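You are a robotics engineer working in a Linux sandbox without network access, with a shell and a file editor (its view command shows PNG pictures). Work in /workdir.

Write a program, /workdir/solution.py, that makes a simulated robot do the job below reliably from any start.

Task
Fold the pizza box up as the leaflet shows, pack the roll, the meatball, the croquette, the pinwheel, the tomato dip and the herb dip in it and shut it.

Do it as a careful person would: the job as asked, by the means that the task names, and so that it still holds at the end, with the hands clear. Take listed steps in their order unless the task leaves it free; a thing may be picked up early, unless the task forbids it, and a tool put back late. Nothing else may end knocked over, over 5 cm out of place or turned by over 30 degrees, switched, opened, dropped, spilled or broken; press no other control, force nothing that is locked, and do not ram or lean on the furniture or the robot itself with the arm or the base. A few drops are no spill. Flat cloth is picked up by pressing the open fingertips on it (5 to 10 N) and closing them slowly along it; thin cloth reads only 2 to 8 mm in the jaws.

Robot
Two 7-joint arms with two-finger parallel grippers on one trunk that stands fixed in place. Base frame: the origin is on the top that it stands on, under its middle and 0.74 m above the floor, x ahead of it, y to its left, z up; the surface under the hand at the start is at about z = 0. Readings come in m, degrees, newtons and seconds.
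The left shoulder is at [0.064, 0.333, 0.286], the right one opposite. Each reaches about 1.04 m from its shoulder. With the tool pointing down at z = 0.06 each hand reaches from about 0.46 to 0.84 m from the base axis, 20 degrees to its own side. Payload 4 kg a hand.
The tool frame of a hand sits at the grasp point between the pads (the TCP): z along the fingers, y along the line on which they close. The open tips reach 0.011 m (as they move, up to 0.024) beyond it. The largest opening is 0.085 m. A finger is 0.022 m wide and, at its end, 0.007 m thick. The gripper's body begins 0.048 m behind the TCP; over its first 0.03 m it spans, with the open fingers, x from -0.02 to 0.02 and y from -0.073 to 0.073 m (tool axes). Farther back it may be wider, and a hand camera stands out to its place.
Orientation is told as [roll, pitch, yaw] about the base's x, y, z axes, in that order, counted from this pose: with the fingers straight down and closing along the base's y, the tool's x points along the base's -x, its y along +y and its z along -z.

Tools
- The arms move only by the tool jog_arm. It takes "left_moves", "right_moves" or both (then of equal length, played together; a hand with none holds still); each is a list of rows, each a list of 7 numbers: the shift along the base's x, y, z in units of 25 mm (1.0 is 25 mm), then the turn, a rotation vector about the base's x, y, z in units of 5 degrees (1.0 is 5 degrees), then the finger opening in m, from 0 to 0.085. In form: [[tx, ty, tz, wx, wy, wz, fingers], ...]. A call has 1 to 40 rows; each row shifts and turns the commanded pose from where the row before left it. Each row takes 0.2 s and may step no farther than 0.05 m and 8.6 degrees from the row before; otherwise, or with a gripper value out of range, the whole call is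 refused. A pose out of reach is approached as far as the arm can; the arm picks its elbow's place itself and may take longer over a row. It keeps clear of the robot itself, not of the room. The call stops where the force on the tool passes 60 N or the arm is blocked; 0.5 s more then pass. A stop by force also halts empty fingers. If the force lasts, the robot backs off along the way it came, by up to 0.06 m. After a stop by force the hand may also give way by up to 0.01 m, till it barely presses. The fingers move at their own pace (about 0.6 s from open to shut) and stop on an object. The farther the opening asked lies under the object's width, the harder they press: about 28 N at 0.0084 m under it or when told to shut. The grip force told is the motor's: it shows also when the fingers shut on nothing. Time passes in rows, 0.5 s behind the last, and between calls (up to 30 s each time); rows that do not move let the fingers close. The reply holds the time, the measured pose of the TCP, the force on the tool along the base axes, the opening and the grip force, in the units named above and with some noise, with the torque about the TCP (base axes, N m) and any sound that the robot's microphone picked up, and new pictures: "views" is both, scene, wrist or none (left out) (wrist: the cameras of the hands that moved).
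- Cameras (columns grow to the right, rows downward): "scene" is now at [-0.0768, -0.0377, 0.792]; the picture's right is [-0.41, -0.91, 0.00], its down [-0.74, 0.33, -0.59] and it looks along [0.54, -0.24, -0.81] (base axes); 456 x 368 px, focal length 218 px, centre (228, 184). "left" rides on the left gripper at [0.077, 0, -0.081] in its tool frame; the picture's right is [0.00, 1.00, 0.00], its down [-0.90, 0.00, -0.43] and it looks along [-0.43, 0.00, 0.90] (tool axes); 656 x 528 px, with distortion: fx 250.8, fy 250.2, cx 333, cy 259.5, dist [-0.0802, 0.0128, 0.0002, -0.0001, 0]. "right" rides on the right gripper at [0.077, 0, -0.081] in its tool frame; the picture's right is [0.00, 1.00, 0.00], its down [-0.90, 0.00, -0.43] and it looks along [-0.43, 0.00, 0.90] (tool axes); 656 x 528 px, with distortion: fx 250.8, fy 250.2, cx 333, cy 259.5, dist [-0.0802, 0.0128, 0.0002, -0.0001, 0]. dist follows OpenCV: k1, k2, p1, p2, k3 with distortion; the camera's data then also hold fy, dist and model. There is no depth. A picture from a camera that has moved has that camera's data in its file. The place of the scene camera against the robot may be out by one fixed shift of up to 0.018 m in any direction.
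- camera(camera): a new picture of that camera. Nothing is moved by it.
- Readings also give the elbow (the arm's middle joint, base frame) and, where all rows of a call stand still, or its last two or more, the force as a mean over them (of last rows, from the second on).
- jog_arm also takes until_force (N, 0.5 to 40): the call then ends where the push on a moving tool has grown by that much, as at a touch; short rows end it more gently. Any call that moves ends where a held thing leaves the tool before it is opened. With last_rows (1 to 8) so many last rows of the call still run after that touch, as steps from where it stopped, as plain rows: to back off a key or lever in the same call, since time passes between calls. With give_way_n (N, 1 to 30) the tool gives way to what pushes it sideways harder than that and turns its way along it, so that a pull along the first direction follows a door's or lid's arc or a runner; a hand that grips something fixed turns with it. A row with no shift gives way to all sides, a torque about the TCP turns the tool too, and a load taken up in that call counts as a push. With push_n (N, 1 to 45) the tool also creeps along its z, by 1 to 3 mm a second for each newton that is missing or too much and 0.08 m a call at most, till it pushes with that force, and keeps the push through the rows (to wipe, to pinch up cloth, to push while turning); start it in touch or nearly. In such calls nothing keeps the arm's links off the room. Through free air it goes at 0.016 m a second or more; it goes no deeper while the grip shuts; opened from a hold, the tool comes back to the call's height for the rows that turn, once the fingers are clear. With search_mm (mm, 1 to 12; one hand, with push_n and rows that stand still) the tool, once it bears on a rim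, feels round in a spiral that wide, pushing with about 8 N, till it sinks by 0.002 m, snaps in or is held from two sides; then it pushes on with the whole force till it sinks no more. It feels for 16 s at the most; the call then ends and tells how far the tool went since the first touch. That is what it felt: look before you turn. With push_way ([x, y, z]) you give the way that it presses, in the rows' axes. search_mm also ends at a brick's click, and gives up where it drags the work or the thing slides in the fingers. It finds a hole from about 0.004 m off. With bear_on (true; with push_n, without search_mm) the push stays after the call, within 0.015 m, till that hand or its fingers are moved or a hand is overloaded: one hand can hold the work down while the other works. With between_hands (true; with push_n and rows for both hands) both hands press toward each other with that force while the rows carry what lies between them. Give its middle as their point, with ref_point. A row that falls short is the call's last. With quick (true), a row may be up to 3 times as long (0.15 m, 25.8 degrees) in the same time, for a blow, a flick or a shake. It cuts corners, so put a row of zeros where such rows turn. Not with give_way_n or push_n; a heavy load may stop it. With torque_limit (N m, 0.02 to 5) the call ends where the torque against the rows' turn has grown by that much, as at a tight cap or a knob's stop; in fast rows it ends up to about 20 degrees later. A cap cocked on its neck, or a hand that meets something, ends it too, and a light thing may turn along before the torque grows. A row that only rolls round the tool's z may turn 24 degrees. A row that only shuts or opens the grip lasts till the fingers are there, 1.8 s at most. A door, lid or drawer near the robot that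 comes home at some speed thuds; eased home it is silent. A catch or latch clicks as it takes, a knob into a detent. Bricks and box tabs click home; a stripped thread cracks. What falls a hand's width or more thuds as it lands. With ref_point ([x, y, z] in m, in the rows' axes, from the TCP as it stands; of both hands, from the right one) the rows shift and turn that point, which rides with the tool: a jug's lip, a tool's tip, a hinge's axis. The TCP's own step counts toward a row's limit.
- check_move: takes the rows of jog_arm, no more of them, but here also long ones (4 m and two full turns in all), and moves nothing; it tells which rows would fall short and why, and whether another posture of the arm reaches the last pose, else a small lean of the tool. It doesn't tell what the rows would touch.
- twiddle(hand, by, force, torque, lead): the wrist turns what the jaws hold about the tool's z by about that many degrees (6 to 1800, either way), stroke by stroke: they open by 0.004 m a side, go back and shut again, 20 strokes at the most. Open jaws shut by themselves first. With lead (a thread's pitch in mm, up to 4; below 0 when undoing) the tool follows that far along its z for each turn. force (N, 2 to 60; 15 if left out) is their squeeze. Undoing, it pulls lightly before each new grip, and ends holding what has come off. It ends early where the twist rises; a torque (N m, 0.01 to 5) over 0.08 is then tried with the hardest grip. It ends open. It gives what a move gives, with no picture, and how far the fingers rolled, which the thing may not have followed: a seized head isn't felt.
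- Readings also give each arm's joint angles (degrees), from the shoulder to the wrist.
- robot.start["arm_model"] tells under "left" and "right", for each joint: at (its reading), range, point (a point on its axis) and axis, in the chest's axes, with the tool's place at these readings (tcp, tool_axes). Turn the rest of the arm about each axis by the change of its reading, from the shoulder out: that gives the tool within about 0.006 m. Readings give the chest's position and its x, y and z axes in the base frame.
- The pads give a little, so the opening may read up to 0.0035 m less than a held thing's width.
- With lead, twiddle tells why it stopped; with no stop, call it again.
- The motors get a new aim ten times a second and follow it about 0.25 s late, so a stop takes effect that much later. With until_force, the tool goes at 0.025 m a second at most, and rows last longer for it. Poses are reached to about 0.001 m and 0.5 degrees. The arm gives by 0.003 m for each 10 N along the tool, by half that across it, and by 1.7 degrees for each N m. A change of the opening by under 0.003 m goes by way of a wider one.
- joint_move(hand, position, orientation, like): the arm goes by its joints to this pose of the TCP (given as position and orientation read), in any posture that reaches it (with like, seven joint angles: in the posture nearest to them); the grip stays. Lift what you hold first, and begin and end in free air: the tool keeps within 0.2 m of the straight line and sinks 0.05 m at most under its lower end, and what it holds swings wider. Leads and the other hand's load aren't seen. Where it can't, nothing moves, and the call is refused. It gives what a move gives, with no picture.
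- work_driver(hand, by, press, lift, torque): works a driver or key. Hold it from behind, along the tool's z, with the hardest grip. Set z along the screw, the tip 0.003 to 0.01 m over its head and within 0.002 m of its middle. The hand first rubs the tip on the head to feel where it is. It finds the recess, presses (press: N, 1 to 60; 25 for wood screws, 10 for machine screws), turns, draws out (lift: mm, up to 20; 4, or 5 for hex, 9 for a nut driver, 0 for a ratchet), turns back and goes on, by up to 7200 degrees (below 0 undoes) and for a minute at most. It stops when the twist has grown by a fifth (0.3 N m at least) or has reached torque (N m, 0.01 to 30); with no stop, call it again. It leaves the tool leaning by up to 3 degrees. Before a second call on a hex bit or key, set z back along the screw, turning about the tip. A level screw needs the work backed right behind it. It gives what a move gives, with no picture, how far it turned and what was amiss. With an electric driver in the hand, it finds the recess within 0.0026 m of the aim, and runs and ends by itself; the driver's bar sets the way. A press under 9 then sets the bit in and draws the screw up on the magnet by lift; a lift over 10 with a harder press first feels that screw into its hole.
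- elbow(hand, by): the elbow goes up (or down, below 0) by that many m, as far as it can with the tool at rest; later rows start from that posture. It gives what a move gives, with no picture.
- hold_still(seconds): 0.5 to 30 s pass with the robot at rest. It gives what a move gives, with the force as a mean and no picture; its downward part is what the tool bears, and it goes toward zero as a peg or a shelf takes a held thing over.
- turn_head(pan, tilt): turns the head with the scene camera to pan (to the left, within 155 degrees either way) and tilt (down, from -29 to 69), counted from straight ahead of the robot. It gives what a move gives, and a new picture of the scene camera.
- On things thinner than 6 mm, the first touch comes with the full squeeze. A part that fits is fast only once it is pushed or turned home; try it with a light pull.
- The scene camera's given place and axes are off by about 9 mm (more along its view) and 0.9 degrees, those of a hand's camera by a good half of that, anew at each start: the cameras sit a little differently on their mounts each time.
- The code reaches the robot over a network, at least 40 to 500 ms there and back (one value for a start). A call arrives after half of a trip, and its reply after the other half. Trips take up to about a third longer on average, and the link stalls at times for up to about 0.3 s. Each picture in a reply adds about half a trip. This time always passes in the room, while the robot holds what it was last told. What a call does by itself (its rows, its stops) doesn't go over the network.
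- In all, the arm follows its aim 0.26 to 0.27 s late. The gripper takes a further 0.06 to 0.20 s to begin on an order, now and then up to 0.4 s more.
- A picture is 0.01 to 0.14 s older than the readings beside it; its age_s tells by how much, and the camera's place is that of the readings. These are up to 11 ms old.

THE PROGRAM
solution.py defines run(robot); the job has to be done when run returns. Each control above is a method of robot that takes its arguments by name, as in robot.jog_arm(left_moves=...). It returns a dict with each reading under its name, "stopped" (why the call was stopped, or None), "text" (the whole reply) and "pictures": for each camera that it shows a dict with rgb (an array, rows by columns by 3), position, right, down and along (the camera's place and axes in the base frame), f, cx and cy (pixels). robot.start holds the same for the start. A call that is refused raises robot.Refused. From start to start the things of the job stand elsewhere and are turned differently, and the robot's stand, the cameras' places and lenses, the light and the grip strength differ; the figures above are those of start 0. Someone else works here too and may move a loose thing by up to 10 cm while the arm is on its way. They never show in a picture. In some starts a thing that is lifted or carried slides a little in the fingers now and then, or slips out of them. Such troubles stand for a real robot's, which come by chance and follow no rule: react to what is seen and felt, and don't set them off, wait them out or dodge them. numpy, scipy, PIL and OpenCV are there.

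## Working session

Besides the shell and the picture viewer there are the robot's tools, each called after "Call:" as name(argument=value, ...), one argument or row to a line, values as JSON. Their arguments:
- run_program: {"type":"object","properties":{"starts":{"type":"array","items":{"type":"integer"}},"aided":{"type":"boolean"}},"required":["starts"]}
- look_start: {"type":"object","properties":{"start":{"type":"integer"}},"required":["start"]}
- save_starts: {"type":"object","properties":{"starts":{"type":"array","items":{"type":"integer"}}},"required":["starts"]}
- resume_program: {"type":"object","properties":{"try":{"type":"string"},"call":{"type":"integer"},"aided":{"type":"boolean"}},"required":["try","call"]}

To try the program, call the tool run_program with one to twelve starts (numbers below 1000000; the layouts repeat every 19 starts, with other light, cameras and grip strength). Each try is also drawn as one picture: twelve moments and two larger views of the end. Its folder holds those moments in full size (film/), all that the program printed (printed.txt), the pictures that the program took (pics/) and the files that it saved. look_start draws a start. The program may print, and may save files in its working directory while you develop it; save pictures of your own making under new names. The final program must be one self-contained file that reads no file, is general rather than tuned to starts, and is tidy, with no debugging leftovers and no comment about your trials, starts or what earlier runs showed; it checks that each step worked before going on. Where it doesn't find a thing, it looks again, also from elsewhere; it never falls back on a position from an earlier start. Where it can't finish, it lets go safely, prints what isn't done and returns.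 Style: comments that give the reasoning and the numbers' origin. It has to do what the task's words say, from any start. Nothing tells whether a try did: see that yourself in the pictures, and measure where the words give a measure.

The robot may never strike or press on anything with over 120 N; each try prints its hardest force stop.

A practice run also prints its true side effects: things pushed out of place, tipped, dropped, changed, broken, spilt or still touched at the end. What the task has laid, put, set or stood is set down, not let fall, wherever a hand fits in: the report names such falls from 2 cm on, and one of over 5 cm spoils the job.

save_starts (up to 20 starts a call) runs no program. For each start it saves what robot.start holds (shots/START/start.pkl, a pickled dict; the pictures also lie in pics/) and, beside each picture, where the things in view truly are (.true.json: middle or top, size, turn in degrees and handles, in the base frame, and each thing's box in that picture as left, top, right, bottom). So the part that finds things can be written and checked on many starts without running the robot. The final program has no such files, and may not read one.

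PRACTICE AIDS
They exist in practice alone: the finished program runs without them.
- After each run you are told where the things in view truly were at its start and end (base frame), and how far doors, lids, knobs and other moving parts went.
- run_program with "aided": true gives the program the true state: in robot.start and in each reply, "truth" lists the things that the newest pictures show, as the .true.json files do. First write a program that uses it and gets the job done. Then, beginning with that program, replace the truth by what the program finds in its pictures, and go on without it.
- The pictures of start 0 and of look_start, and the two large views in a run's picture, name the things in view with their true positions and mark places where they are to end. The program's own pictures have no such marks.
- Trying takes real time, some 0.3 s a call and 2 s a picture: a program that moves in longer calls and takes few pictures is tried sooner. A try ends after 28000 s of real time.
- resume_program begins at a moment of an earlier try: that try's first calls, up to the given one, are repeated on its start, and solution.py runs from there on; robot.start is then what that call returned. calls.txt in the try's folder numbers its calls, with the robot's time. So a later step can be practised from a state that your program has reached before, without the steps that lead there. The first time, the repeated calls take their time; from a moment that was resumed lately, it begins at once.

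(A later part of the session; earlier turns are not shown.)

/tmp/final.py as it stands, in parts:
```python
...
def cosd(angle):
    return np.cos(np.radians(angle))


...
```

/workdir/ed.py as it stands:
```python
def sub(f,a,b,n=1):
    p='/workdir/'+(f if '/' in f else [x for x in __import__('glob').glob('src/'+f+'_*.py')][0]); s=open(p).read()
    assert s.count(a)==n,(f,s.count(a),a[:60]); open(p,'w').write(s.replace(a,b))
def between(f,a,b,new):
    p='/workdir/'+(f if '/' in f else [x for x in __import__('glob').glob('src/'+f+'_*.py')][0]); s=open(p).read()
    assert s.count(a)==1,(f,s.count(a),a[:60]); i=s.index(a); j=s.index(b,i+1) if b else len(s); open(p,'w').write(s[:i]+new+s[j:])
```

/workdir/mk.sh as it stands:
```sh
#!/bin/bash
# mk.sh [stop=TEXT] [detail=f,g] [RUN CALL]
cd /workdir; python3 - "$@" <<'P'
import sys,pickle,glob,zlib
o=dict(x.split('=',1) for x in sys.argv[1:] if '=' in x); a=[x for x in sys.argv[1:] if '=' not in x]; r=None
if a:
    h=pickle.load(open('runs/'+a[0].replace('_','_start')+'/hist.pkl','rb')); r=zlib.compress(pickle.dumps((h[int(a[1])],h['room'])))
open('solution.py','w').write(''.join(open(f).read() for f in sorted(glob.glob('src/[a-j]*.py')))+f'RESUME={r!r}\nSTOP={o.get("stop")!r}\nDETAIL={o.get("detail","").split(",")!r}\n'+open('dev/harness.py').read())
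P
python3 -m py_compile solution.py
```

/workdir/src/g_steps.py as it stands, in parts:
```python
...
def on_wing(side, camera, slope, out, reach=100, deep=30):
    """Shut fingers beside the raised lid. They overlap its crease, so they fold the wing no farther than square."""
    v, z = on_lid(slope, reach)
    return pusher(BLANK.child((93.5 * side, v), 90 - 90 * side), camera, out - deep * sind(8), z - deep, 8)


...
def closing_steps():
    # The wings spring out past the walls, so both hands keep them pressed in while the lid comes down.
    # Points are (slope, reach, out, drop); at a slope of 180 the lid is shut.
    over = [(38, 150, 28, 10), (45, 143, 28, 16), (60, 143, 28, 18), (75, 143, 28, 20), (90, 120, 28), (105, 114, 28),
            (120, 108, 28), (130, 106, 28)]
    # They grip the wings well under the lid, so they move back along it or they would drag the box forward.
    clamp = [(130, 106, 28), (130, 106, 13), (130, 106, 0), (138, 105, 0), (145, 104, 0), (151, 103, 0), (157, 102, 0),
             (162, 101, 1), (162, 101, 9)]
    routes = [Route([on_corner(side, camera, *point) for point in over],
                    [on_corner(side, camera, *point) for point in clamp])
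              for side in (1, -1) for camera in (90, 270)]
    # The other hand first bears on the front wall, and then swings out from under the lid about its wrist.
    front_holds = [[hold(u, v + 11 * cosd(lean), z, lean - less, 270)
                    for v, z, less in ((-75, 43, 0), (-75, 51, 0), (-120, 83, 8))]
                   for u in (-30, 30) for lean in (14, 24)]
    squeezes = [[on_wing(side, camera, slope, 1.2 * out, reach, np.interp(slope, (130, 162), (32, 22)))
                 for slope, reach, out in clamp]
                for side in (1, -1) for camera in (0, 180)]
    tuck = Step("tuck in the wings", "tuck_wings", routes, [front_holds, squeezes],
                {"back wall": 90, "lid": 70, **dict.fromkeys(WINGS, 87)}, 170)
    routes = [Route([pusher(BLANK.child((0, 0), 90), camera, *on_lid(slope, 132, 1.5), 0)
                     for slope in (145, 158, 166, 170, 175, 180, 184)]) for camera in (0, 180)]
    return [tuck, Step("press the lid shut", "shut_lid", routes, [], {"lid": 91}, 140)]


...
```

```bash
cd /workdir && sed -n '18,82p' src/g_steps.py; sed -n '/^class Worker/,/def grasp/p' src/i_worker.py; ./mk.sh stop=tuck detail=clamp2 078_108 705
```

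```text
def thinned(poses):
    """Enough of the poses to tell the room that they need."""
    kept = []
    for pose in poses[-1:] + poses:
        if all(norm(pose.tip - other.tip) + 4 * norm(turn_between(pose.R, other.R)) > 40 for other in kept):
            kept.append(pose)
    return stack(kept)


class Route:
    """One way for the working hand to do a step: lists of poses, and what they were made from."""

    def __init__(self, *legs, crease=None, camera=None, grip=None):
        self.legs, self.crease, self.camera, self.grip = legs, crease, camera, grip


class Step:
    """A piece of work.

    action: the name of the method of Job that does it. routes: a list of them, or one list for each hand.
    helps: what the other hand may do meanwhile, as a list of choices for the whole route or as one list for each leg;
    a choice is a list of poses. folds: how the card is expected to rest afterwards. hover: a safe height.
    subject: the panel or thing that is worked on. source: the point from which a thing has to be fetched.
    """

    def __init__(self, name, action, routes, helps, folds, hover=HOVER, subject=None, source=None):
        self.name, self.action, self.helps, self.folds = name, action, helps, folds
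        self.hover, self.subject, self.source = hover, subject, source
        self.routes = routes if isinstance(routes, dict) else dict.fromkeys(HANDS, routes)
        self.help_poses = [stack([stack(poses + [raised(poses[0], hover)]) for poses in choices]) for choices in helps]
        self.key_poses, self.fitting = {}, {}
        for route in set(sum(self.routes.values(), [])):
            legs = [[raised(leg[0], hover), raised(leg[-1], hover)] + leg for leg in route.legs]
            self.key_poses[route] = [thinned(leg) for leg in (legs if len(helps) > 1 else [sum(legs, [])])]
            # Whether the two hands keep clear of each other doesn't depend on where the box stands.
            self.fitting[route] = [gaps(hand_balls(choices), as_obstacle(hand_balls(keys))).min(-1) > 0
                                   for choices, keys in zip(self.help_poses, self.key_poses[route])]


def pusher(frame, camera, out, z, lean=2.0):
    """Shut fingers whose leading lower edge lies `out` from the crease and `z` over the table."""
    return frame.pose(vec(out, 0, z) + turn(Y, lean) @ X * 11, down(camera, lean))


def hook(frame, camera, out, z, lean, w):
    """Open fingers across the crease, with the end of the outer pad at `out` and `z`.

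    An open finger curls up when its back is loaded, so only its pad may push.
    """
    return frame.pose(vec(out, 0, z) - turn(Y, lean) @ X * w / 2, down(camera, lean), w)


def hold(u, v, z, lean, toward, camera=0, w=0.0):
    """Fingertips that stand on the card with their lower edge."""
    return Pose(vec(u, v, z + 11 * sind(lean)), down(toward + camera, lean, toward), w)


def holds(spots, *states):
    """Ways to hold the card down at these spots that keep clear of its raised panels in all these states."""
    card = np.vstack([BLANK.folded(folds).balls(8) for folds in states])
    poses = [hold(u, v, CARD, *way) for u, v in spots
             for way in itertools.product((12, 25, 36), range(0, 360, 30), (0, 180))]
    return [[pose] for pose, gap in zip(poses, gaps(hand_balls(stack(poses)), card)) if gap > 4]


class Worker:
    """The robot with what it knows of the table, and the moves that all steps are made of."""

    def __init__(self, robot):
        self.robot, self.room = robot, Room()
        self.arms = Arms(robot, self.room)
        self.mounts, self.things, self.slots, self.packed = {}, {}, dict(SLOTS), []
        self.box = BLANK
        self.fixed = {}  # The folds that are locked.
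        self.hover = HIGH
        self.holder = None  # The hand that has to stay where it is.

    def view(self, camera):
        return View(self.robot.camera(camera=camera)["pictures"][camera], self.mounts[camera],
                    np.vstack([BODY] + [self.arms.balls(hand) for hand in HANDS]))

    def tour(self, hand, places):
        """Views from those of the places that the room allows; the hand ends parked."""
        views = []
        for pose in [lookout(hand, *place) for place in places]:
            if self.arms.ease(hand, [pose])[0] > 0:
                self.approach(hand, pose)
                views.append(self.view(hand))
        self.approach(hand, lookout(hand, *PARKED))
        return views

    def survey(self):
        """Find the blank, correct the cameras by it, find the things and map the table."""
        arms, raising = self.arms, {}
        for hand in HANDS:
            # Farther than 540 from its shoulder an arm can't get its hand that high.
            outward = (arms.told[hand].tip - SHOULDER[hand]) * vec(1, 1, 0)
            inward = -unit(outward) * max(0, norm(outward) - 540)
            raising[hand] = [shifted(raised(arms.told[hand], HIGH), inward)._replace(w=0)]
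        arms.trace_both(raising, pace=12)
        for _ in range(3):
            self.mounts = {camera: Mount(camera) for camera in HANDS + ("scene",)}
            for hand in HANDS:
                self.tour(hand, [])
            arms.reply = self.robot.turn_head(pan=0, tilt=62)
            tours = [self.tour(hand, INNER_LOOKOUTS) for hand in HANDS] + [[self.view("scene")]]
            views = sum(tours, [])
            for tour in tours[:2]:
                sight_fingertips(tour)
            for view in views:
                view.mask_robot()
            box, met = fit_box(search_box(BLANK, [tour[0] for tour in tours]), views, 8, RIGID, calibrate=True)
            if met > .8:
                break
        else:
            raise Failed("the flat blank was not found")
        self.box = Box(box.origin, box.yaw)
        self.room.survey(views, self.box, {})
        for hand in HANDS:
            if self.box.origin[1] * SIDE[hand] > 0:
                views += self.tour(hand, OUTER_LOOKOUTS)
        around = self.box.origin, 450
        self.things = self.find(views, dict.fromkeys(KINDS, around))
        if "croquette" in self.things:
            # Drawings on the leaflet are as brown as most of the food, but none is as orange as the croquette.
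            tray = self.things["croquette"].origin, 115
            self.things = self.find(views, {name: tray if KINDS[name].foot else around for name in KINDS})
        for name in KINDS.keys() - self.things.keys():
            self.seek(name, self.box.origin)
        self.room.survey(views, self.box, self.things)

    def find(self, views, near):
        """The places beside the box of those things in `near` that the views show."""
        card = self.box.points()
        return find_things(views, near, lambda point: norm(card - point).min() > 15
                           and self.room.inside(self.room.table, point) > 0)

    def seek(self, name, point):
        """Look for a thing from all sides."""
        for hand in HANDS:
            self.tour(hand, [])
        views = sum((self.tour(hand, OUTER_LOOKOUTS + INNER_LOOKOUTS) for hand in HANDS), [self.view("scene")])
        near = {other: (frame.origin, 5) for other, frame in self.things.items() if other not in self.packed}
        found = self.find(views, {**near, name: (point, 150)})
        if name not in found:
            raise Failed("the %s was not found" % name)
        self.things[name] = found[name]

    def spot(self, name, hand):
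        """Correct a thing's place by this hand's camera; returns whether it was seen."""
        found = pinpoint(self.view(hand), name, self.things[name].origin,
                         [frame.origin for other, frame in self.things.items() if other != name])
        self.things[name] = found or self.things[name]
        return bool(found)

    def look(self, expected=None, doubt=4.0, anywhere=False):
        """Fit the box to new pictures; `expected` has the folds that should have changed. Returns all folds."""
        before = self.box
        self.box = recognise(before, expected or {}, self.fixed, [self.view(camera) for camera in self.mounts], doubt)
        self.things.update({name: self.box.child(*self.slots[name]) for name in self.packed})
        moved = norm(self.box.origin - before.origin) + 2 * abs(wrap(self.box.yaw - before.yaw))
        if moved > 15 + 3 * doubt and not anywhere:
            raise Failed("the box is not where it was")
        return self.box.folds

    def placed(self, poses):
        return [self.box.pose(*pose) for pose in poses]

    def thing_balls(self, *but, packed=False):
        return np.array([(*frame.origin[:2], 8, KINDS[name].length / 2 + 4) for name, frame in self.things.items()
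                         if name not in but and (packed or name not in self.packed)]).reshape(-1, 4)

    def rise(self, hand):
        arms = self.arms
        pose = arms.told[hand]._replace(tip=arms.measured(hand).tip)
        if self.holder == hand:
            # The push is taken off along the way it came, so that the card isn't dragged.
            self.holder = None
            arms.trace(hand, [pose], pace=4, rest=0)
        pose = arms.told[hand]
        height = next((z for z in (self.hover, (self.hover + HOVER) / 2)
                       if arms.ease(hand, [raised(pose, z)], arms.balls(OTHER[hand]))[0] > 0), HOVER)
        try:
            if pose.tip[2] < height - 1:
                arms.move(hand, raised(pose, height))
        except Blocked:
            if arms.told[hand].tip[2] < WALL + 10:
                raise

    def make_way(self, hand, needed):
        """Take this hand aside if it is near the balls `needed`."""
        if gaps(self.arms.balls(hand)[:, :3], needed) < 35:
            try:
                self.retreat(hand, needed, 70)
            except Blocked:
                self.retreat(OTHER[hand], needed, 200)
                self.retreat(hand, needed, 70)

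    def retreat(self, hand, needed, distance):
        """Take a hand about that far from the balls `needed`, from the other arm and from the box."""
        arms = self.arms
        self.rise(hand)
        needed = np.vstack([needed, arms.balls(OTHER[hand]), self.box.balls()])
        places = [Frame(SHOULDER[hand][:2], yaw).pose((r, 0, z), down(camera), arms.told[hand].w)
                  for yaw in range(-90, 91, 15) for r in (270, 340, 410, 480) for z in (130, 220, 330)
                  for camera in (-120, -60, 0, 60, 120)]
        places = [place for place, ease in zip(places, arms.ease(hand, places)) if ease > 15]
        joints, balls, _ = postures(hand, places)
        merit = np.minimum([gaps(some, needed) for some in balls], distance)
        merit -= np.abs(joints - arms.joints(hand)).max(1) / 10
        arms.travel(hand, [places[k] for k in np.argsort(-merit)[:40]], HOVER, [self.box.balls()])

    def approach(self, hand, pose):
        """Bring a hand to hover over a pose."""
        arms, goal = self.arms, raised(pose, self.hover)
        self.rise(hand)
        if self.holder != OTHER[hand]:
            self.make_way(OTHER[hand], swept(hand, [pose, goal]))
        if abs(arms.told[hand].w - pose.w) > 1:
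            arms.move(hand, arms.told[hand]._replace(w=pose.w), rest=2)
        floor = min(goal.tip[2], arms.told[hand].tip[2])
        try:
            arms.travel(hand, [goal], floor, [self.box.balls()])
        except Blocked:
            self.retreat(OTHER[hand], swept(hand, [pose, goal]), 200)
            arms.travel(hand, [goal], floor, [self.box.balls()])

    def press(self, hand, pose, force):
        """Press straight down at the pose with that force.

        The arm gives by 1 for each 1 to 4.5 N, and as it does it shoves sideways, where it is softer still.
        """
        aim = shifted(pose, -force / 4.5 * Z)
        for _ in range(8):
            self.arms.trace(hand, [aim], pace=4, rest=3)
            excess = self.arms.force(hand) - force * Z
            if norm(excess) < 1.5 + .07 * force:
                break
            aim = shifted(aim, np.clip(excess / vec(2, 2, 2.8), -8, 8))
            if norm(aim.tip - pose.tip) > 31:
                # Any farther from its aim, the arm would count as blocked.
                break
        if excess[2] < -.6 * force:
            raise Failed("the hand met nothing to press on")

    def bear_on(self, hand, local, force):
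        """Set a hand on the box at a pose in the box's frame, after a last look, and press."""
        self.approach(hand, self.box.pose(*local))
        self.look()
        self.arms.move(hand, shifted(self.box.pose(*local), 4 * Z))
        self.press(hand, self.box.pose(*local), force)
        self.holder = hand

    def follow(self, grips, way):
        """The hand and grip that can follow the box farthest along the way, and how many of its places that is."""
        best = []
        for hand, grip in itertools.product(HANDS, grips):
            poses = stack([Frame(place[:2], place[2]).pose(*grip) for place in way])
            eases = np.minimum.accumulate(np.minimum(*(self.arms.ease(hand, raised(poses, z), self.thing_balls())
                                                       for z in (0, HOVER))))
            count = np.sum(eases > 3)
            merit = min(eases[count - 1], AMPLE) - 100 * (1 + grip.R[2, 2]) - norm(grip.tip - vec(0, 60, 0)) / 30
            best.append((count, merit, hand, grip))
        count, _, hand, grip = max(best, key=lambda entry: entry[:2], default=(0, 0, None, None))
        if count < 2:
            raise Failed("no hand can move the box")
        return hand, grip, count

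    def free_wall_grips(self):
        """The grips on a wall that are clear of the other panels and, if there are any such, of what is packed."""
        def clear(grips, avoid, gap):
            return [grip for grip in grips
                    if gaps(hand_balls(stack(self.placed([grip, raised(grip, HOVER)]))), avoid).min() > gap]

        free = clear(wall_grips(self.box), self.box.balls(), 5)
        return clear(free, self.thing_balls(packed=True), -10) or free

    def move_box(self, goal):
        """Slide the box over the table to the place (x, y, yaw)."""
        arms, self.hover = self.arms, HOVER
        for _ in range(10):
            here = vec(*self.box.origin[:2], self.box.yaw)
            goal = goal if wall_grips(self.box) else np.r_[goal[:2], here[2]]
            if Ways.apart(here, goal) < 7:
                return
            way = Ways(self.room, self.box, self.thing_balls()).to(goal)
            for hand in HANDS:
                self.rise(hand)
            if not wall_grips(self.box):
                self.drag(way[:9])
                continue
            hand, grip, count = self.follow(self.free_wall_grips(), way)
            boxes = [self.box.at(place[:2], place[2]) for place in way[:count]]
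            poses = [box.pose(grip.tip, grip.R) for box in boxes]
            card = [box.balls()[::3] for box in boxes[::-6]]
            self.make_way(OTHER[hand], np.vstack([swept(hand, poses[::-6]), *card]))
            self.approach(hand, self.box.pose(*grip))
            self.look()
            arms.move(hand, self.box.pose(*grip))
            if arms.grip(hand, 0) < 1.5:
                raise Failed("the fingers missed the wall")
            arms.trace(hand, poses[1:], pace=14)
            arms.grip(hand, 26)
            self.box = boxes[-1]
            self.rise(hand)
            self.look(doubt=8)
        raise Failed("the box does not follow")

    def drag(self, way):
        """Drag the flat blank under the fingertips, which slip so that it follows 0.7 of their stroke."""
        stroke = (way[-1] - way[0]) * vec(1, 1, 0) / .7
        grips = [hold(u, v, CARD, lean, toward, camera) for u, v in ((0, 0), (0, 30), (0, -30), (45, 0), (-45, 0))
                 for lean, camera in ((0, 0), (20, 0), (20, 180)) for toward in range(0, 360, 45)]
        hand, grip, count = self.follow(grips, np.linspace(way[0], way[0] + stroke, 9))
        stroke *= (count - 1) / 8
        self.make_way(OTHER[hand], swept(hand, [shifted(self.box.pose(*grip), stroke * t) for t in (0, 1)]))
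        self.bear_on(hand, grip, 16)
        self.arms.trace(hand, [shifted(self.arms.told[hand], stroke)], pace=8)
        self.box = self.box.at(self.box.origin + .7 * stroke, self.box.yaw)
        self.rise(hand)
        self.look(doubt=15)

    def grasp(self, name, hand, grip, place=None, box=None):
```

Call:
resume_program(
  try="078_start108",
  call=705,
  aided=true,
)

```text
start 108: the program ran to its end; ended at 1687 s after 75 calls; force stops 0; side effects: none; picture: runs/081_start108/film.png
truly, at the start (base frame, m): pizza box middle [0.336, -0.41, 0.002], turned 98.0 degrees; roll middle [0.154, -0.715, 0.019], turned -112.0 degrees; pizza box inside top [0.334, -0.411, 0.003], turned 98.0 degrees; meatball middle [0.223, -0.736, 0.019], turned -112.0 degrees; croquette middle [0.177, -0.639, 0.017], turned -112.0 degrees; pinwheel middle [0.246, -0.66, 0.014], turned -112.0 degrees; tomato dip middle [0.304, -0.141, 0.015], turned -159.0 degrees; herb dip middle [0.024, -0.138, 0.015], turned 136.0 degrees; pizza box leaflet middle [-0.094, -0.658, 0.133], turned 84.0 degrees; baking tray middle [0.2, -0.688, 0.006], turned -17.0 degrees; pizza box right front ear middle [0.416, -0.281, 0.002], turned to 0.0 degrees (shut 90.0, open 0.0); pizza box left lid wing middle [0.163, -0.544, 0.002], turned to 0.0 degrees (shut 90.0, open 0.0); pin wheel middle [0.3, 0.06, 0.006], turned -79.0 degrees; pizza box left back ear middle [0.258, -0.539, 0.002], turned to 0.0 degrees (shut 90.0, open 0.0); pin wheel middle [0.3, 0.15, 0.006], turned -90.0 degrees; pizza box inner wall middle [0.477, -0.39, 0.002], turned to -0.0 degrees (shut 90.0, open 0.0)
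truly, at the end (base frame, m): pizza box middle [0.369, -0.097, 0.002], turned 147.0 degrees; roll middle [0.433, -0.11, 0.018], turned -71.0 degrees; pizza box inside top [0.368, -0.099, 0.003], turned 147.0 degrees; meatball middle [0.4, -0.159, 0.018], turned -11.0 degrees; croquette middle [0.301, -0.095, 0.016], turned -33.0 degrees; pinwheel middle [0.335, -0.046, 0.013], turned 5.0 degrees; tomato dip middle [0.347, -0.131, 0.018], turned -104.0 degrees; herb dip middle [0.383, -0.078, 0.018], turned 28.0 degrees; pizza box left lid wing middle [0.391, -0.252, 0.105], turned to 47.0 degrees (shut 90.0, open 0.0); pizza box lid flap middle [0.295, -0.211, 0.169], turned to 97.3 degrees (shut 90.0, open 0.0); pizza box lid middle [0.3, -0.204, 0.099], turned to 23.7 degrees (shut 90.0, open 0.0); pizza box right lid wing middle [0.222, -0.14, 0.105], turned to 56.2 degrees (shut 90.0, open 0.0); pizza box left back ear middle [0.392, -0.199, 0.022], turned to 91.3 degrees (shut 90.0, open 0.0); pizza box left side middle [0.451, -0.15, 0.022], turned to 88.2 degrees (shut 90.0, open 0.0); pizza box right side middle [0.288, -0.044, 0.022], turned to 88.7 degrees (shut 90.0, open 0.0); pizza box back wall middle [0.32, -0.173, 0.016], turned to 47.2 degrees (shut 90.0, open 0.0)
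truly, parts that move: pizza box right front ear turns from 90 (shut) to 0 (open) degrees: 0 at the start, -76.4 to 172 on the way, 89.5 at the end; pizza box left lid wing turns from 90 (shut) to 0 (open) degrees: 0 at the start, 0 to 88.7 on the way, 47 at the end; pizza box left back ear turns from 90 (shut) to 0 (open) degrees: 0 at the start, -77.6 to 171.9 on the way, 91.3 at the end; pizza box inner wall turns from 90 (shut) to 0 (open) degrees: -0 at the start, -1.4 to 109.7 on the way, 99 at the end; pizza box front wall turns from 90 (shut) to 0 (open) degrees: -0 at the start, -0.1 to 90.8 on the way, 89.4 at the end; pizza box back wall turns from 90 (shut) to 0 (open) degrees: -0 at the start, -0.6 to 91.6 on the way, 47.2 at the end; pizza box right side turns from 90 (shut) to 0 (open) degrees: 0 at the start, -0.1 to 159.9 on the way, 88.7 at the end; pizza box wall top turns from 90 (shut) to 0 (open) degrees: -0 at the start, -0 to 99.2 on the way, 79.8 at the end
```

```bash
cd /workdir && ./lg 081_108; for d in runs/070_* runs/078_*; do echo "## $d"; grep " clamp " $d/log.txt | sed 's/  */ /g; s/\[ /[/g; s/ \]/]/g' | cut -d' ' -f4- | sed 's/w[0-9.]* //g' | awk 'NR==3||NR==6||NR==7'; grep -B1 "== tuck" $d/log.txt | head -1| cut -c1-40;  grep -B1 " clamp " $d/log.txt | head -1 | cut -c1-100; done
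```

```text
== survey at call 705
PLAN 0s (359,-108,133) 2
L#712 (358,-109,133.5) met94/95 err[-1.2 1.1] -0.0 FW=89(89) WT=85(88) IW=94(91) BW=43 F=97(98) LS=89(91) LFE=89(90) LBE=90 LW=49 RS=89(91) RFE=89(90) RBE=93(92) RW=46
L#721 (358,-108,133.4) met97/97 err[-0.7 0.8] -0.2
L#731 (358,-108,133.2) met92/92 err[-0.8 0.6] -0.4 BW=90(91) L=38(38)
-#733 1640s clamp l[116.4 5.8 88.2] w0.1 F[1.4 -1. -0.9] r[-69.6 9.6 113.5] w85.3 F[-3.6 0.9 1.7] 
-#737 1644s clamp l[102.4 6.2 88.5] w0.1 F[6.3 -0.3 0.7] r[-58.5 10.6 114.] w86.1 F[-7.5 1.3 1.8] 
 [3.7 -7.2] 9.1 BW=91 L=34 LW=68 RW=96
-#741 1647s clamp l[101.5 6. 88.6] w0.1 F[8.8 -1.6 -0.4] r[-57.3 10.1 113.6] w86.3 F[-8.5 2.8 0.3] 
 [3.2 -7.4] 9.3 BW=91 L=34 LW=73 RW=0
-#745 1651s clamp l[101.2 5.3 88.4] w0.1 F[9.6 -2. 0.2] r[-56.5 9.9 113.9] w86.6 F[-10.5 3. 1.5] 
 [3.1 -7.8] 9.0 BW=91 L=34 LW=78 RW=0
-#749 1654s clamp l[101.1 -3.8 77.6] w0.1 F[10.8 -1.9 -1.7] r[-55.9 0.5 105.6] w86.6 F[-10.3 3. 5.8] 
 [1. -7.2] 10.7 BW=91 L=41 LW=84 RW=96
-#753 1658s clamp l[101.6 -11.4 69.7] w0.1 F[11.7 -0.3 -2.9] r[-56.9 -6.8 100.2] w86.6 F[-9.4 5. 16.2] 
-#757 1662s clamp l[101.1 -14.5 66.4] w0.1 F[16.3 0.6 7.6] r[-58. -9.4 98.5] w86.9 F[-15.7 15.2 34.] 
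-#761 1665s clamp l[101. -15. 66.2] w0.1 F[16.3 0.9 7.8] r[-58.1 -10.7 98.1] w86.9 F[-18.3 12.5 32.7] 
-#765 1669s clamp l[101.2 -15.9 66.] w0.1 F[16.7 1.4 7.7] r[-57.7 -11.3 97.9] w86.9 F[-21.9 13.8 34.] 
-#769 1672s clamp l[102.2 -17.3 63.9] w0.1 F[16.5 -3.7 3.7] r[-56.2 -13.1 96.3] w86.9 F[-23.3 11.1 31.4] 
!#773 1676s clamp l[112.5 -5.5 75.3] w0.1 F[3.5 0.5 -0.5] r[-61. -4. 95.6] w85.1 F[-2.2 0.4 2.8] stopped in row 7 (right hand): the held thing left the tool; the commanded pose is now the measured one
 [0.4 -12.2] 12.8 BW=86 L=36 LW=47 RW=56
FAILED #777 tuck in the wings : a wing came down on the wall
EXC SystemError('stop') ['work:2252', 'g:2362']
END 1686s cpu 4 mem 147
## runs/070_start58
l[102.1 4.9 87.7] F[7.2 -0.8 -0.1] r[-57.7 11.2 113.1] F[-7.1 1.5 1.1] 
l[100.2 -5.9 78.9] F[7.8 -1.6 -0.3] r[-55. -0. 104.6] F[-8.5 2.6 4.4] 
l[99.1 -13. 70.] F[7.4 -0.3 0.5] r[-55.6 -7. 94.] F[-8.3 1. 6.7] 
L#799 (367,-43,166.7) met98/98/98/98 err
.#781 1661s tuck_wings l[134.1   7.   87.3] w0.0 F[-0.6 -0.3 -0.2] 
## runs/070_start65
l[64. 11.9 114.7] F[19.8 7.4 0.2] r[-107.5 3. 88.] F[-21.8 -6.8 1.7] 
l[53.4 9.6 114.2] F[6.3 0.8 2.2] r[-98.1 5.2 87.8] F[-5.3 -1.6 -0.1] 
l[54.9 9.4 114.3] F[5.2 -0.5 2.2] r[-98.7 5.7 88.] F[-4.4 0.8 -0.1] 
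L#767 (257,35,6.4) met96/96/96/97 err[-0
.#748 1640s tuck_wings r[-133.7    6.6   89.1] w0.2 F[ 0.1  0.5 -0.2] 
## runs/070_start67
l[102. 5.7 88.1] F[7.3 -0.7 0.4] r[-58.1 9.5 113.4] F[-6.2 1.4 3.3] 
l[99.8 -11.5 70.2] F[6.2 0.4 0.3] r[-55.3 -8.1 94.3] F[-6.7 1.2 5.] 
l[100. -16.4 62.7] F[6.7 -0.6 0.] r[-54.8 -12.4 84.6] F[-5.1 2.2 4.9] 
L#812 (302,-45,173.7) met97/98/98/95 err
.#794 1534s tuck_wings l[134.    6.1  88.9] w0.0 F[-0.4 -0.3 -0.6] 
## runs/070_start68
l[102.7 7.1 87.7] F[5.2 0.4 0.1] r[-56.4 10.3 113.9] F[-4.7 1.2 0.4] 
l[99.9 -9.7 70.3] F[6.2 0.2 0.1] r[-55.3 -6.7 93.2] F[-5.4 2.1 3.5] 
l[100.6 -14.6 62.4] F[4.7 -0.1 -0.4] r[-55.2 -11.9 83.8] F[-4.1 0.2 3.3] 
L#772 (407,-156,147.7) met98/98/98/98 er
.#756 1414s tuck_wings l[133.2   6.9  89. ] w0.0 F[-1.3 -0.7  0.5] 
## runs/070_start69
l[56.8 9.7 113.6] F[6.5 -0. 0.3] r[-100.4 7.2 87.5] F[-7.8 -0.1 1.3] 
l[54.9 -12.7 83.8] F[5.3 1.3 3.1] r[-101.3 -14.5 63.3] F[-3.4 -0.8 0.6] 
l[54.6 -17.7 74.] F[4.1 1. 2.7] r[-100.6 -18.3 55.1] F[-3.3 0.4 0.2] 
L#784 (467,173,43.6) met98/98/98/98 err[
.#768 1427s tuck_wings r[-133.3    6.7   89.7] w0.2 F[-0.7 -0.1 -1.2] 
## runs/070_start71
l[59.6 10.1 114.2] F[6.5 1.4 2.1] r[-101.4 6.7 87.4] F[-7.9 -0.6 -0.5] 
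l[56. 0.3 105.5] F[9.4 3. 4.8] r[-99.2 -4. 77.4] F[-9.6 -1.7 0.2] 
l[55.5 -7.6 95.2] F[7.7 1.4 5.8] r[-100.1 -10.9 68.4] F[-7. -1.4 -0.2] 
L#773 (446,157,48.0) met98/98/98/98 err[
.#755 1513s tuck_wings r[-133.5    6.7   89.9] w0.0 F[-0.   0.4 -0.7] 
## runs/070_start72
l[101.8 5.8 88.1] F[9.1 -0.7 -0.4] r[-56.2 9.9 114.4] F[-7.7 0.5 2.8] 
l[100.1 -11.4 70.8] F[6.1 -0.4 1.1] r[-55.4 -7.3 95.1] F[-5.2 1.3 3.7] 
l[100.4 -15.6 62.7] F[6.8 -0.5 0.6] r[-55.4 -12.5 86.] F[-5. 2.1 5.2] 
L#762 (353,-24,-172.0) met98/99/98/98 er
.#745 1430s tuck_wings l[133.9   6.3  89.1] w0.0 F[0.  0.4 0.9] 
## runs/070_start75
l[56.8 8.4 112.7] F[7.2 1.5 2.2] r[-101.7 6.1 88.7] F[-8.1 -1.3 0.] 
l[54.1 -8.6 94.] F[6. 0.6 3.1] r[-100. -9.4 71.5] F[-5. 0. -0.2] 
l[55.1 -14.1 84.5] F[4.4 0.6 3.1] r[-100.8 -14.7 63.1] F[-4.7 0.1 -1.7] 
L#773 (411,-207,69.0) met97/97/97/98 err
.#756 1725s tuck_wings r[-134.     6.3   90.1] w0.0 F[0.2 0.4 0.3] 
## runs/078_start103
l[57.5 10.7 113.7] F[8.3 1.7 -0.2] r[-101.1 5.6 88.8] F[-8.1 -0.1 0.2] 
l[56.3 -0.2 105.7] F[9.9 3.4 7.] r[-99.9 -4.7 78.9] F[-9.6 -2. -0.3] 
l[55.7 -7.9 96.3] F[10. 2.6 8.4] r[-100.5 -12.2 70.] F[-10.1 -1.6 -0.8] 
L#796 (257,44,-1.5) met98/99/99/99 BW=91
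.#777 1570s tuck_wings r[-132.9    7.    88.3] w0.0 F[ 0.2 -0.1 -0.1] 
## runs/078_start108
l[101.6 5.8 88.9] F[10.4 -1.8 -0.1] r[-58. 11.6 114.3] F[-9.2 2.2 1.4] 
l[100.2 -4.6 79.4] F[10.4 -0.6 -0.7] r[-55.9 1. 106.6] F[-11.7 3.1 7.9] 
l[101.5 -11.9 69.9] F[13.3 -1.7 0.1] r[-55.1 -5.5 99.4] F[-11.4 6.9 15.9] 
L#786 (380,-92,150.9) met97/97/97/97 err
.#732 1636s tuck_wings l[132.9   5.   89.2] w0.0 F[-0.1  0.1  0.8] 
## runs/078_start112
l[102.4 6.1 88.4] F[7.8 -1.1 -0.1] r[-58.1 10.6 112.8] F[-6.4 2. 0.2] 
l[100.4 -4.5 79.] F[8.8 -0.7 0.2] r[-56.2 1.4 105.1] F[-9.2 3. 5.7] 
l[100.5 -11.5 70.6] F[8.8 -0.6 0.] r[-55.5 -5.5 96.1] F[-8.8 2.4 8.4] 
L#776 (326,-35,-177.4) met98/98/98/98 er
.#758 1494s tuck_wings l[133.1   6.8  89.6] w0.0 F[ 0.1 -0.4 -0.3] 
## runs/078_start201
l[107.5 2.8 86.5] F[19.2 -6.8 1.8] r[-63.1 13.7 113.9] F[-17.7 7.2 -0.1] 
l[97.7 5.4 86.8] F[9.8 -2.7 -0.1] r[-53.3 10.3 113.8] F[-11.2 3.2 2.3] 
l[98.1 5.6 86.8] F[6.6 -2.1 0.] r[-53.3 10.3 113.8] F[-7.1 1.7 3.2] 
L#786 (403,-149,149.9) met95/95/95/95 er
.#764 1514s tuck_wings l[133.2   5.8  89.2] w0.3 F[-0.5 -0.7  0.3] 
## runs/078_start213
l[103.7 6. 90.4] F[11.1 -0.5 -0.2] r[-57.4 9.4 113.7] F[-8.8 1.6 4.1] 
l[101.1 -4.8 80.9] F[13.5 -2.9 -2.] r[-54.8 0.4 104.2] F[-12.7 4.3 7.4] 
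l[100.5 -11.1 71.6] F[14.1 -1.9 -3.6] r[-55.1 -8.5 94.3] F[-12.9 1. 10.] 
L#865 (422,129,73.4) met98/99/98/98 err[
.#844 1748s tuck_wings l[133.    6.2  89.4] w0.0 F[-0.6  0.4 -0.1] 
## runs/078_start223
l[56.8 11.2 114.4] F[8.8 0.8 1.9] r[-101.7 6.9 87.6] F[-10.3 -2. 0.5] 
l[55.5 -5.4 98.1] F[9.5 2.9 9.2] r[-101.3 -10.6 68.3] F[-10.9 -1.6 -2.7] 
l[56.7 -12.4 89.6] F[9.1 1.2 10.7] r[-100.5 -16.7 59.6] F[-9. -1.3 -5.5] 
L#780 (469,172,36.4) met97/97/97/96 err[
.#763 1486s tuck_wings r[-133.7    5.8   90.3] w0.0 F[0.4 0.2 1.1] 
## runs/078_start254
l[58.2 10. 113.3] F[6.3 1.1 1.8] r[-102.4 6. 88.3] F[-7.8 -0.5 1.2] 
l[55.1 -7.1 94.4] F[6. 0.4 4.4] r[-100.7 -11.3 69.8] F[-5. 0.3 0.3] 
l[54.8 -12. 85.4] F[5.8 2. 5.6] r[-100.9 -15.1 61.9] F[-4.4 -0.5 -0.2] 
L#797 (442,130,36.9) met98/98/98/97 err[
.#780 1559s tuck_wings r[-133.1    6.5   89.1] w0.0 F[0.5 1.2 0.7] 
## runs/078_start275
l[101. 6. 88.3] F[7.7 -0.6 0.8] r[-56.3 9.6 112.8] F[-6.1 0.1 1.2] 
l[100.8 -16.1 61.6] F[6.9 0.3 0.] r[-55.2 -13.1 84.4] F[-5.2 0.9 5.2] 
l[101.3 -19.7 54.] F[6.2 -0.9 -3.] r[-55.3 -17.2 75.2] F[-5.8 1.9 5.6] 
L#773 (364,-75,153.9) met97/98/98/98 BW=
.#757 1701s tuck_wings l[134.    6.5  89.2] w0.0 F[-0.6 -0.3  0.5] 
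```

```bash
cd /workdir && cat > t35.py <<'EOF'
import sys,glob,re,numpy as np
for run in sys.argv[1:]:
  for d in sorted(glob.glob(f'runs/{run}_*')):
    L=open(d+'/log.txt').read().split('\n')
    idx=[i for i,l in enumerate(L) if ' clamp ' in l]
    if not idx: continue
    groups=[[idx[0]]]
    for a,b in zip(idx,idx[1:]):
        if any(l.startswith('L#') for l in L[a:b]): groups.append([])
        groups[-1].append(b)
    for g in groups:
        a=next(l for l in L[g[0]::-1] if l.startswith('L#')); b=next((l for l in L[g[-1]:] if l.startswith('L#')),a)
        P=lambda l:np.array(re.search(r'\((.*?)\)',l).group(1).split(','),float)
        A,B=P(a),P(b); c,s=np.cos(np.radians(A[2])),np.sin(np.radians(A[2])); D=B-A
        rows=[[ (h,np.array(p.split(),float),float(w),np.array(f.split(),float)) for h,p,w,f in re.findall(r'([lr])\[(.*?)\] w(\S+) F\[(.*?)\]',L[i])] for i in g]
        k=int(rows[0][1][2]>40); side=np.sign(rows[0][k][1][0])
        w=[l for l in L if l.startswith('L#') and re.search(r'LW=\d+\(4|RW=\d+\(4|LW=\d+\(5|RW=\d+\(5',l)]
        print(d[5:],'corner',rows[0][k][0],int(side),'du %.0f dv %.0f rot(corner side forward) %.1f'%((c*D[0]+s*D[1])*-side,-s*D[0]+c*D[1],-side*((D[2]+180)%360-180)),'Fz max %.0f Fu max %.0f'%(max(r[k][3][2] for r in rows),max(abs(r[k][3][0]) for r in rows)),re.findall(r'[LR]W=\d+\((\d+)',w[0]) if w else '',re.findall(r'err\[.*?\] \S+',a),re.findall(r' L=\S+',a))
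EOF
python3 t35.py 069 070 078
```

```text
069_start46 corner l 1 du -5 dv -9 rot(corner side forward) 4.7 Fz max 5 Fu max 7 ['45'] ['err[-0.3  0.4] 0.3'] [' L=37(38)']
070_start58 corner r -1 du -3 dv -4 rot(corner side forward) 6.6 Fz max 7 Fu max 9 ['41'] ['err[-0.2  0.3] -0.0'] [' L=38(39)']
070_start65 corner l 1 du -4 dv -10 rot(corner side forward) 1.9 Fz max 4 Fu max 20 ['45', '44'] ['err[ 0.2 -0.5] 0.0'] [' L=39(39)']
070_start67 corner r -1 du -4 dv -4 rot(corner side forward) 6.0 Fz max 7 Fu max 8 ['44', '43'] ['err[-0.8  0.5] -0.1'] [' L=38(39)']
070_start68 corner r -1 du -5 dv -9 rot(corner side forward) 2.3 Fz max 4 Fu max 7 ['45', '44'] ['err[-0.1 -0.4] -0.1'] [' L=39(38)']
070_start69 corner l 1 du -4 dv -10 rot(corner side forward) 2.8 Fz max 3 Fu max 6 ['44', '45'] ['err[-0.6  0. ] 0.3'] [' L=39(39)']
070_start71 corner l 1 du -6 dv -5 rot(corner side forward) 6.9 Fz max 7 Fu max 10 ['44', '44'] ['err[0.6 0.1] -0.0'] [' L=39(38)']
070_start72 corner r -1 du -4 dv -5 rot(corner side forward) 5.6 Fz max 7 Fu max 8 ['44', '43'] ['err[-0.3 -0.3] -0.0'] [' L=37(38)']
070_start75 corner l 1 du -4 dv -12 rot(corner side forward) 3.8 Fz max 4 Fu max 9 ['44', '45'] ['err[-0.4 -0.1] -0.2'] [' L=40(39)']
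078_start103 corner l 1 du -5 dv -5 rot(corner side forward) 9.7 Fz max 12 Fu max 10 ['47', '46'] ['err[-0.3 -0.9] 0.1'] [' L=40(38)']
078_start108 corner r -1 du -2 dv -17 rot(corner side forward) 16.1 Fz max 32 Fu max 12 ['47', '47'] ['err[-0.8  0.2] -0.4'] [' L=39(38)']
078_start108 corner r -1 du -3 dv -9 rot(corner side forward) 1.8 Fz max 2 Fu max 6 ['47', '47'] ['err[-0.3  0.2] -0.4'] [' L=39(38)']
078_start112 corner r -1 du -5 dv -6 rot(corner side forward) 9.3 Fz max 11 Fu max 10 ['46', '47'] ['err[0.1 1.1] -0.2'] [' L=38(38)']
078_start201 corner r -1 du -3 dv -12 rot(corner side forward) 3.3 Fz max 4 Fu max 18 ['46', '46'] ['err[0.3 0.2] 0.1'] [' L=38(38)']
078_start213 corner r -1 du -7 dv -2 rot(corner side forward) 10.6 Fz max 19 Fu max 13 ['47', '47'] ['err[-0.9  0.5] -0.0'] [' L=37(38)']
078_start223 corner l 1 du -6 dv -4 rot(corner side forward) 12.3 Fz max 17 Fu max 10 ['46', '46'] ['err[ 0.  -0.1] 0.1'] [' L=39(38)']
078_start254 corner l 1 du -4 dv -6 rot(corner side forward) 6.8 Fz max 6 Fu max 8 ['47', '46'] ['err[ 0.5 -0.5] 0.1'] [' L=39(38)']
078_start275 corner r -1 du -7 dv -6 rot(corner side forward) 7.7 Fz max 6 Fu max 7 ['47', '47'] ['err[-0.3  0. ] 0.1'] [' L=39(38)']
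```

```bash
cd /workdir && cat > e1.py <<'EOF'
from ed import *
sub('g', '''    squeezes = [[on_wing(side, camera, slope, 1.2 * out, reach, np.interp(slope, (130, 162), (32, 22)))
                 for slope, reach, out in clamp]
''', '''    # That wing's edge sticks to the fingers and swings 9 away from the lid, so they lead the lid by up to 4 degrees.
    # Else they would turn the box about the finger behind the lid.
    squeezes = [[on_wing(side, camera, slope + lead, 1.2 * out, reach, np.interp(slope, (130, 162), (32, 22)))
                 for (slope, reach, out), lead in zip(clamp, (0, 2, 4, 4, 3, 2, 1, 0, 0))]
''')
EOF
python3 e1.py && ./mk.sh stop=tuck detail=clamp2 078_108 705
```

```text
(no output)
```

Call:
resume_program(
  try="078_start108",
  call=705,
  aided=true,
)

```text
start 108: the program ran to its end; ended at 1699 s after 88 calls; force stops 0; side effects: none; picture: runs/082_start108/film.png
truly, at the start (base frame, m): pizza box middle [0.336, -0.41, 0.002], turned 98.0 degrees; roll middle [0.154, -0.715, 0.019], turned -112.0 degrees; pizza box inside top [0.334, -0.411, 0.003], turned 98.0 degrees; meatball middle [0.223, -0.736, 0.019], turned -112.0 degrees; croquette middle [0.177, -0.639, 0.017], turned -112.0 degrees; pinwheel middle [0.246, -0.66, 0.014], turned -112.0 degrees; tomato dip middle [0.304, -0.141, 0.015], turned -159.0 degrees; herb dip middle [0.024, -0.138, 0.015], turned 136.0 degrees; pizza box leaflet middle [-0.094, -0.658, 0.133], turned 84.0 degrees; baking tray middle [0.2, -0.688, 0.006], turned -17.0 degrees; pizza box right front ear middle [0.416, -0.281, 0.002], turned to 0.0 degrees (shut 90.0, open 0.0); pizza box left lid wing middle [0.163, -0.544, 0.002], turned to 0.0 degrees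 (shut 90.0, open 0.0); pin wheel middle [0.3, 0.06, 0.006], turned -79.0 degrees; pizza box left back ear middle [0.258, -0.539, 0.002], turned to 0.0 degrees (shut 90.0, open 0.0); pin wheel middle [0.3, 0.15, 0.006], turned -90.0 degrees; pizza box inner wall middle [0.477, -0.39, 0.002], turned to -0.0 degrees (shut 90.0, open 0.0)
truly, at the end (base frame, m): pizza box left lid wing middle [0.44, -0.164, 0.071], turned to 85.3 degrees (shut 90.0, open 0.0); pizza box lid middle [0.356, -0.122, 0.082], turned to 61.9 degrees (shut 90.0, open 0.0); pizza box lid flap middle [0.392, -0.067, 0.108], turned to 97.3 degrees (shut 90.0, open 0.0); pizza box right lid wing middle [0.284, -0.063, 0.071], turned to 88.0 degrees (shut 90.0, open 0.0); pizza box left back ear middle [0.391, -0.205, 0.022], turned to 91.3 degrees (shut 90.0, open 0.0); pizza box left side middle [0.449, -0.156, 0.022], turned to 88.4 degrees (shut 90.0, open 0.0); pizza box right side middle [0.287, -0.051, 0.022], turned to 90.6 degrees (shut 90.0, open 0.0); pizza box back wall middle [0.325, -0.17, 0.022], turned to 83.5 degrees (shut 90.0, open 0.0); pizza box wall top middle [0.408, -0.042, 0.042], turned to 82.7 degrees (shut 90.0, open 0.0); pin wheel middle [0.3, 0.06, 0.006], turned -79.0 degrees; pin wheel middle [0.21, 0.06, 0.006], turned -57.0 degrees; pizza box front wall middle [0.409, -0.039, 0.022], turned to 89.3 degrees (shut 90.0, open 0.0); pin wheel middle [0.12, 0.06, 0.006], turned -35.0 degrees; pin wheel middle [0.3, 0.15, 0.006], turned -90.0 degrees; pin wheel middle [0.21, 0.15, 0.006], turned -68.0 degrees; pin wheel middle [0.12, 0.15, 0.006], turned -46.0 degrees
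truly, parts that move: pizza box right front ear turns from 90 (shut) to 0 (open) degrees: 0 at the start, 0 to 89.5 on the way, 89.5 at the end; pizza box left lid wing turns from 90 (shut) to 0 (open) degrees: 0 at the start, 0 to 89.2 on the way, 85.3 at the end; pizza box left back ear turns from 90 (shut) to 0 (open) degrees: 0 at the start, 0 to 109.6 on the way, 91.3 at the end; pizza box inner wall turns from 90 (shut) to 0 (open) degrees: -0 at the start, -0 to 90.7 on the way, 90.6 at the end; pizza box right side turns from 90 (shut) to 0 (open) degrees: 90.9 at the start, 90.6 to 90.9 on the way, 90.6 at the end; pizza box wall top turns from 90 (shut) to 0 (open) degrees: 88.3 at the start, 82.7 to 88.4 on the way, 82.7 at the end; pizza box front wall turns from 90 (shut) to 0 (open) degrees: 89.2 at the start, 89.2 to 89.3 on the way, 89.3 at the end; pizza box right back ear turns from 90 (shut) to 0 (open) degrees: 91.5 at the start, 91.5 to 91.5 on the way, 91.5 at the end
```

```bash
cd /workdir && ./lg 082_108 730; python3 t35.py 082
```

```text
L#732 (359,-108,133.5) met90/90 err[-0.7 0.3] -0.1 BW=90(91) L=39(38)
-#734 1642s clamp l[116.1 3.2 86.3] w0.1 F[3.2 -0.4 -1.9] r[-69.8 10.5 113.5] w85.3 F[-2.7 1.3 1.3] 
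-#738 1646s clamp l[102.7 0.9 84.7] w0.1 F[7.9 0.5 1.] r[-57.7 10.7 113.5] w85.3 F[-6.5 1. 0.8] 
 [3.3 -9.3] 8.6 BW=91 L=33 LW=70 RW=95
-#742 1649s clamp l[100.6 0.1 84.7] w0.1 F[10.3 -1.5 1.2] r[-57. 10.6 113.7] w86.2 F[-9.2 0.2 -1.6] 
 [1.5 -10.1] 8.5 BW=91 L=33 LW=78 RW=0
-#746 1653s clamp l[99.5 -9.3 73.8] w0.1 F[8.4 -1. -4.] r[-57. 0.6 104.2] w86.3 F[-8.1 2.3 5.8] 
 [0.3 -8.5] 9.9 BW=91 L=42 LW=83 RW=97
-#750 1656s clamp l[102.5 -14.4 66.7] w0.1 F[9.1 -2.7 -2.6] r[-54.9 -5.7 99.1] w86.3 F[-7.3 8.6 17.7] 
-#754 1660s clamp l[101.5 -14.5 66.3] w0.1 F[12.1 -2.5 0.2] r[-56.1 -6.7 99.1] w86.0 F[-7.4 8.1 14.8] 
-#758 1664s clamp l[101.2 -17.3 63.6] w0.1 F[13.5 -0.8 5.] r[-58. -9.5 96.6] w85.5 F[-13.3 14.8 34.3] 
-#762 1667s clamp l[101.1 -17.9 63.3] w0.1 F[13.6 -2. 5.2] r[-58.2 -10.7 96.5] w85.5 F[-16.4 15.5 35.3] 
-#766 1670s clamp l[101.4 -18.1 62.8] w0.1 F[14.8 -2.3 4.7] r[-58.1 -11.4 96.5] w85.5 F[-18.2 12.4 32.7] 
-#770 1674s clamp l[101.4 -18.4 62.8] w0.1 F[15.8 -2.1 6.8] r[-57.6 -12. 96.5] w85.7 F[-20.1 14.2 32.2] 
-#774 1677s clamp l[105.2 -19.7 56.1] w0.1 F[15.9 -4.9 -7.2] r[-51.8 -13.9 89.6] w86.9 F[-15.7 3.2 15.1] 
-#778 1680s clamp l[101.8 -19.5 56.1] w0.1 F[17.1 -4.9 -5.7] r[-54.4 -13.5 88.1] w86.9 F[-15.8 4. 12.7] 
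-#782 1684s clamp l[101.3 -22.6 50.5] w0.1 F[18. -5.3 0.6] r[-55. -16.5 84.5] w86.9 F[-14.8 9.6 25.2] 
!#786 1688s clamp l[105. -10.4 67.7] w0.1 F[1. 0.7 -1.] r[-58.3 -7.7 85.] w85.4 F[0.3 0. -0.2] stopped in row 7 (right hand): the held thing left the tool; the commanded pose is now the measured one
 [-3.4 -8.] 13.6 BW=84 L=62 LW=85 RW=88
FAILED #790 tuck in the wings : a wing came down on the wall
EXC SystemError('stop') ['work:2254', 'g:2364']
END 1698s cpu 4 mem 147
082_start108 corner r -1 du 0 dv -0 rot(corner side forward) 0.0 Fz max 35 Fu max 20  ['err[-0.7  0.3] -0.1'] [' L=39(38)']
```

```bash
cd /workdir && cat > e1.py <<'EOF'
from ed import *
between('g', "    # That wing's edge sticks", "                for side in (1, -1) for camera in (0, 180)]\n    tuck", '''    # It pushes in line with the first hand's finger, 20 ahead of the point on the lid, or the two would turn the box.
    squeezes = [[on_wing(side, camera, slope, 1.2 * out, reach - 20 / cosd(slope),
                         np.interp(slope, (130, 162), (32, 22))) for slope, reach, out in clamp]
''')
EOF
python3 e1.py && sed -n '238,252p' src/g_steps.py && ./mk.sh stop=tuck detail=clamp2 078_108 705
```

```text
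    # The other hand first bears on the front wall, and then swings out from under the lid about its wrist.
    front_holds = [[hold(u, v + 11 * cosd(lean), z, lean - less, 270)
                    for v, z, less in ((-75, 43, 0), (-75, 51, 0), (-120, 83, 8))]
                   for u in (-30, 30) for lean in (14, 24)]
    # It pushes in line with the first hand's finger, 20 ahead of the point on the lid, or the two would turn the box.
    squeezes = [[on_wing(side, camera, slope, 1.2 * out, reach - 20 / cosd(slope),
                         np.interp(slope, (130, 162), (32, 22))) for slope, reach, out in clamp]
                for side in (1, -1) for camera in (0, 180)]
    tuck = Step("tuck in the wings", "tuck_wings", routes, [front_holds, squeezes],
                {"back wall": 90, "lid": 70, **dict.fromkeys(WINGS, 87)}, 170)
    routes = [Route([pusher(BLANK.child((0, 0), 90), camera, *on_lid(slope, 132, 1.5), 0)
                     for slope in (145, 158, 166, 170, 175, 180, 184)]) for camera in (0, 180)]
    return [tuck, Step("press the lid shut", "shut_lid", routes, [], {"lid": 91}, 140)]
```

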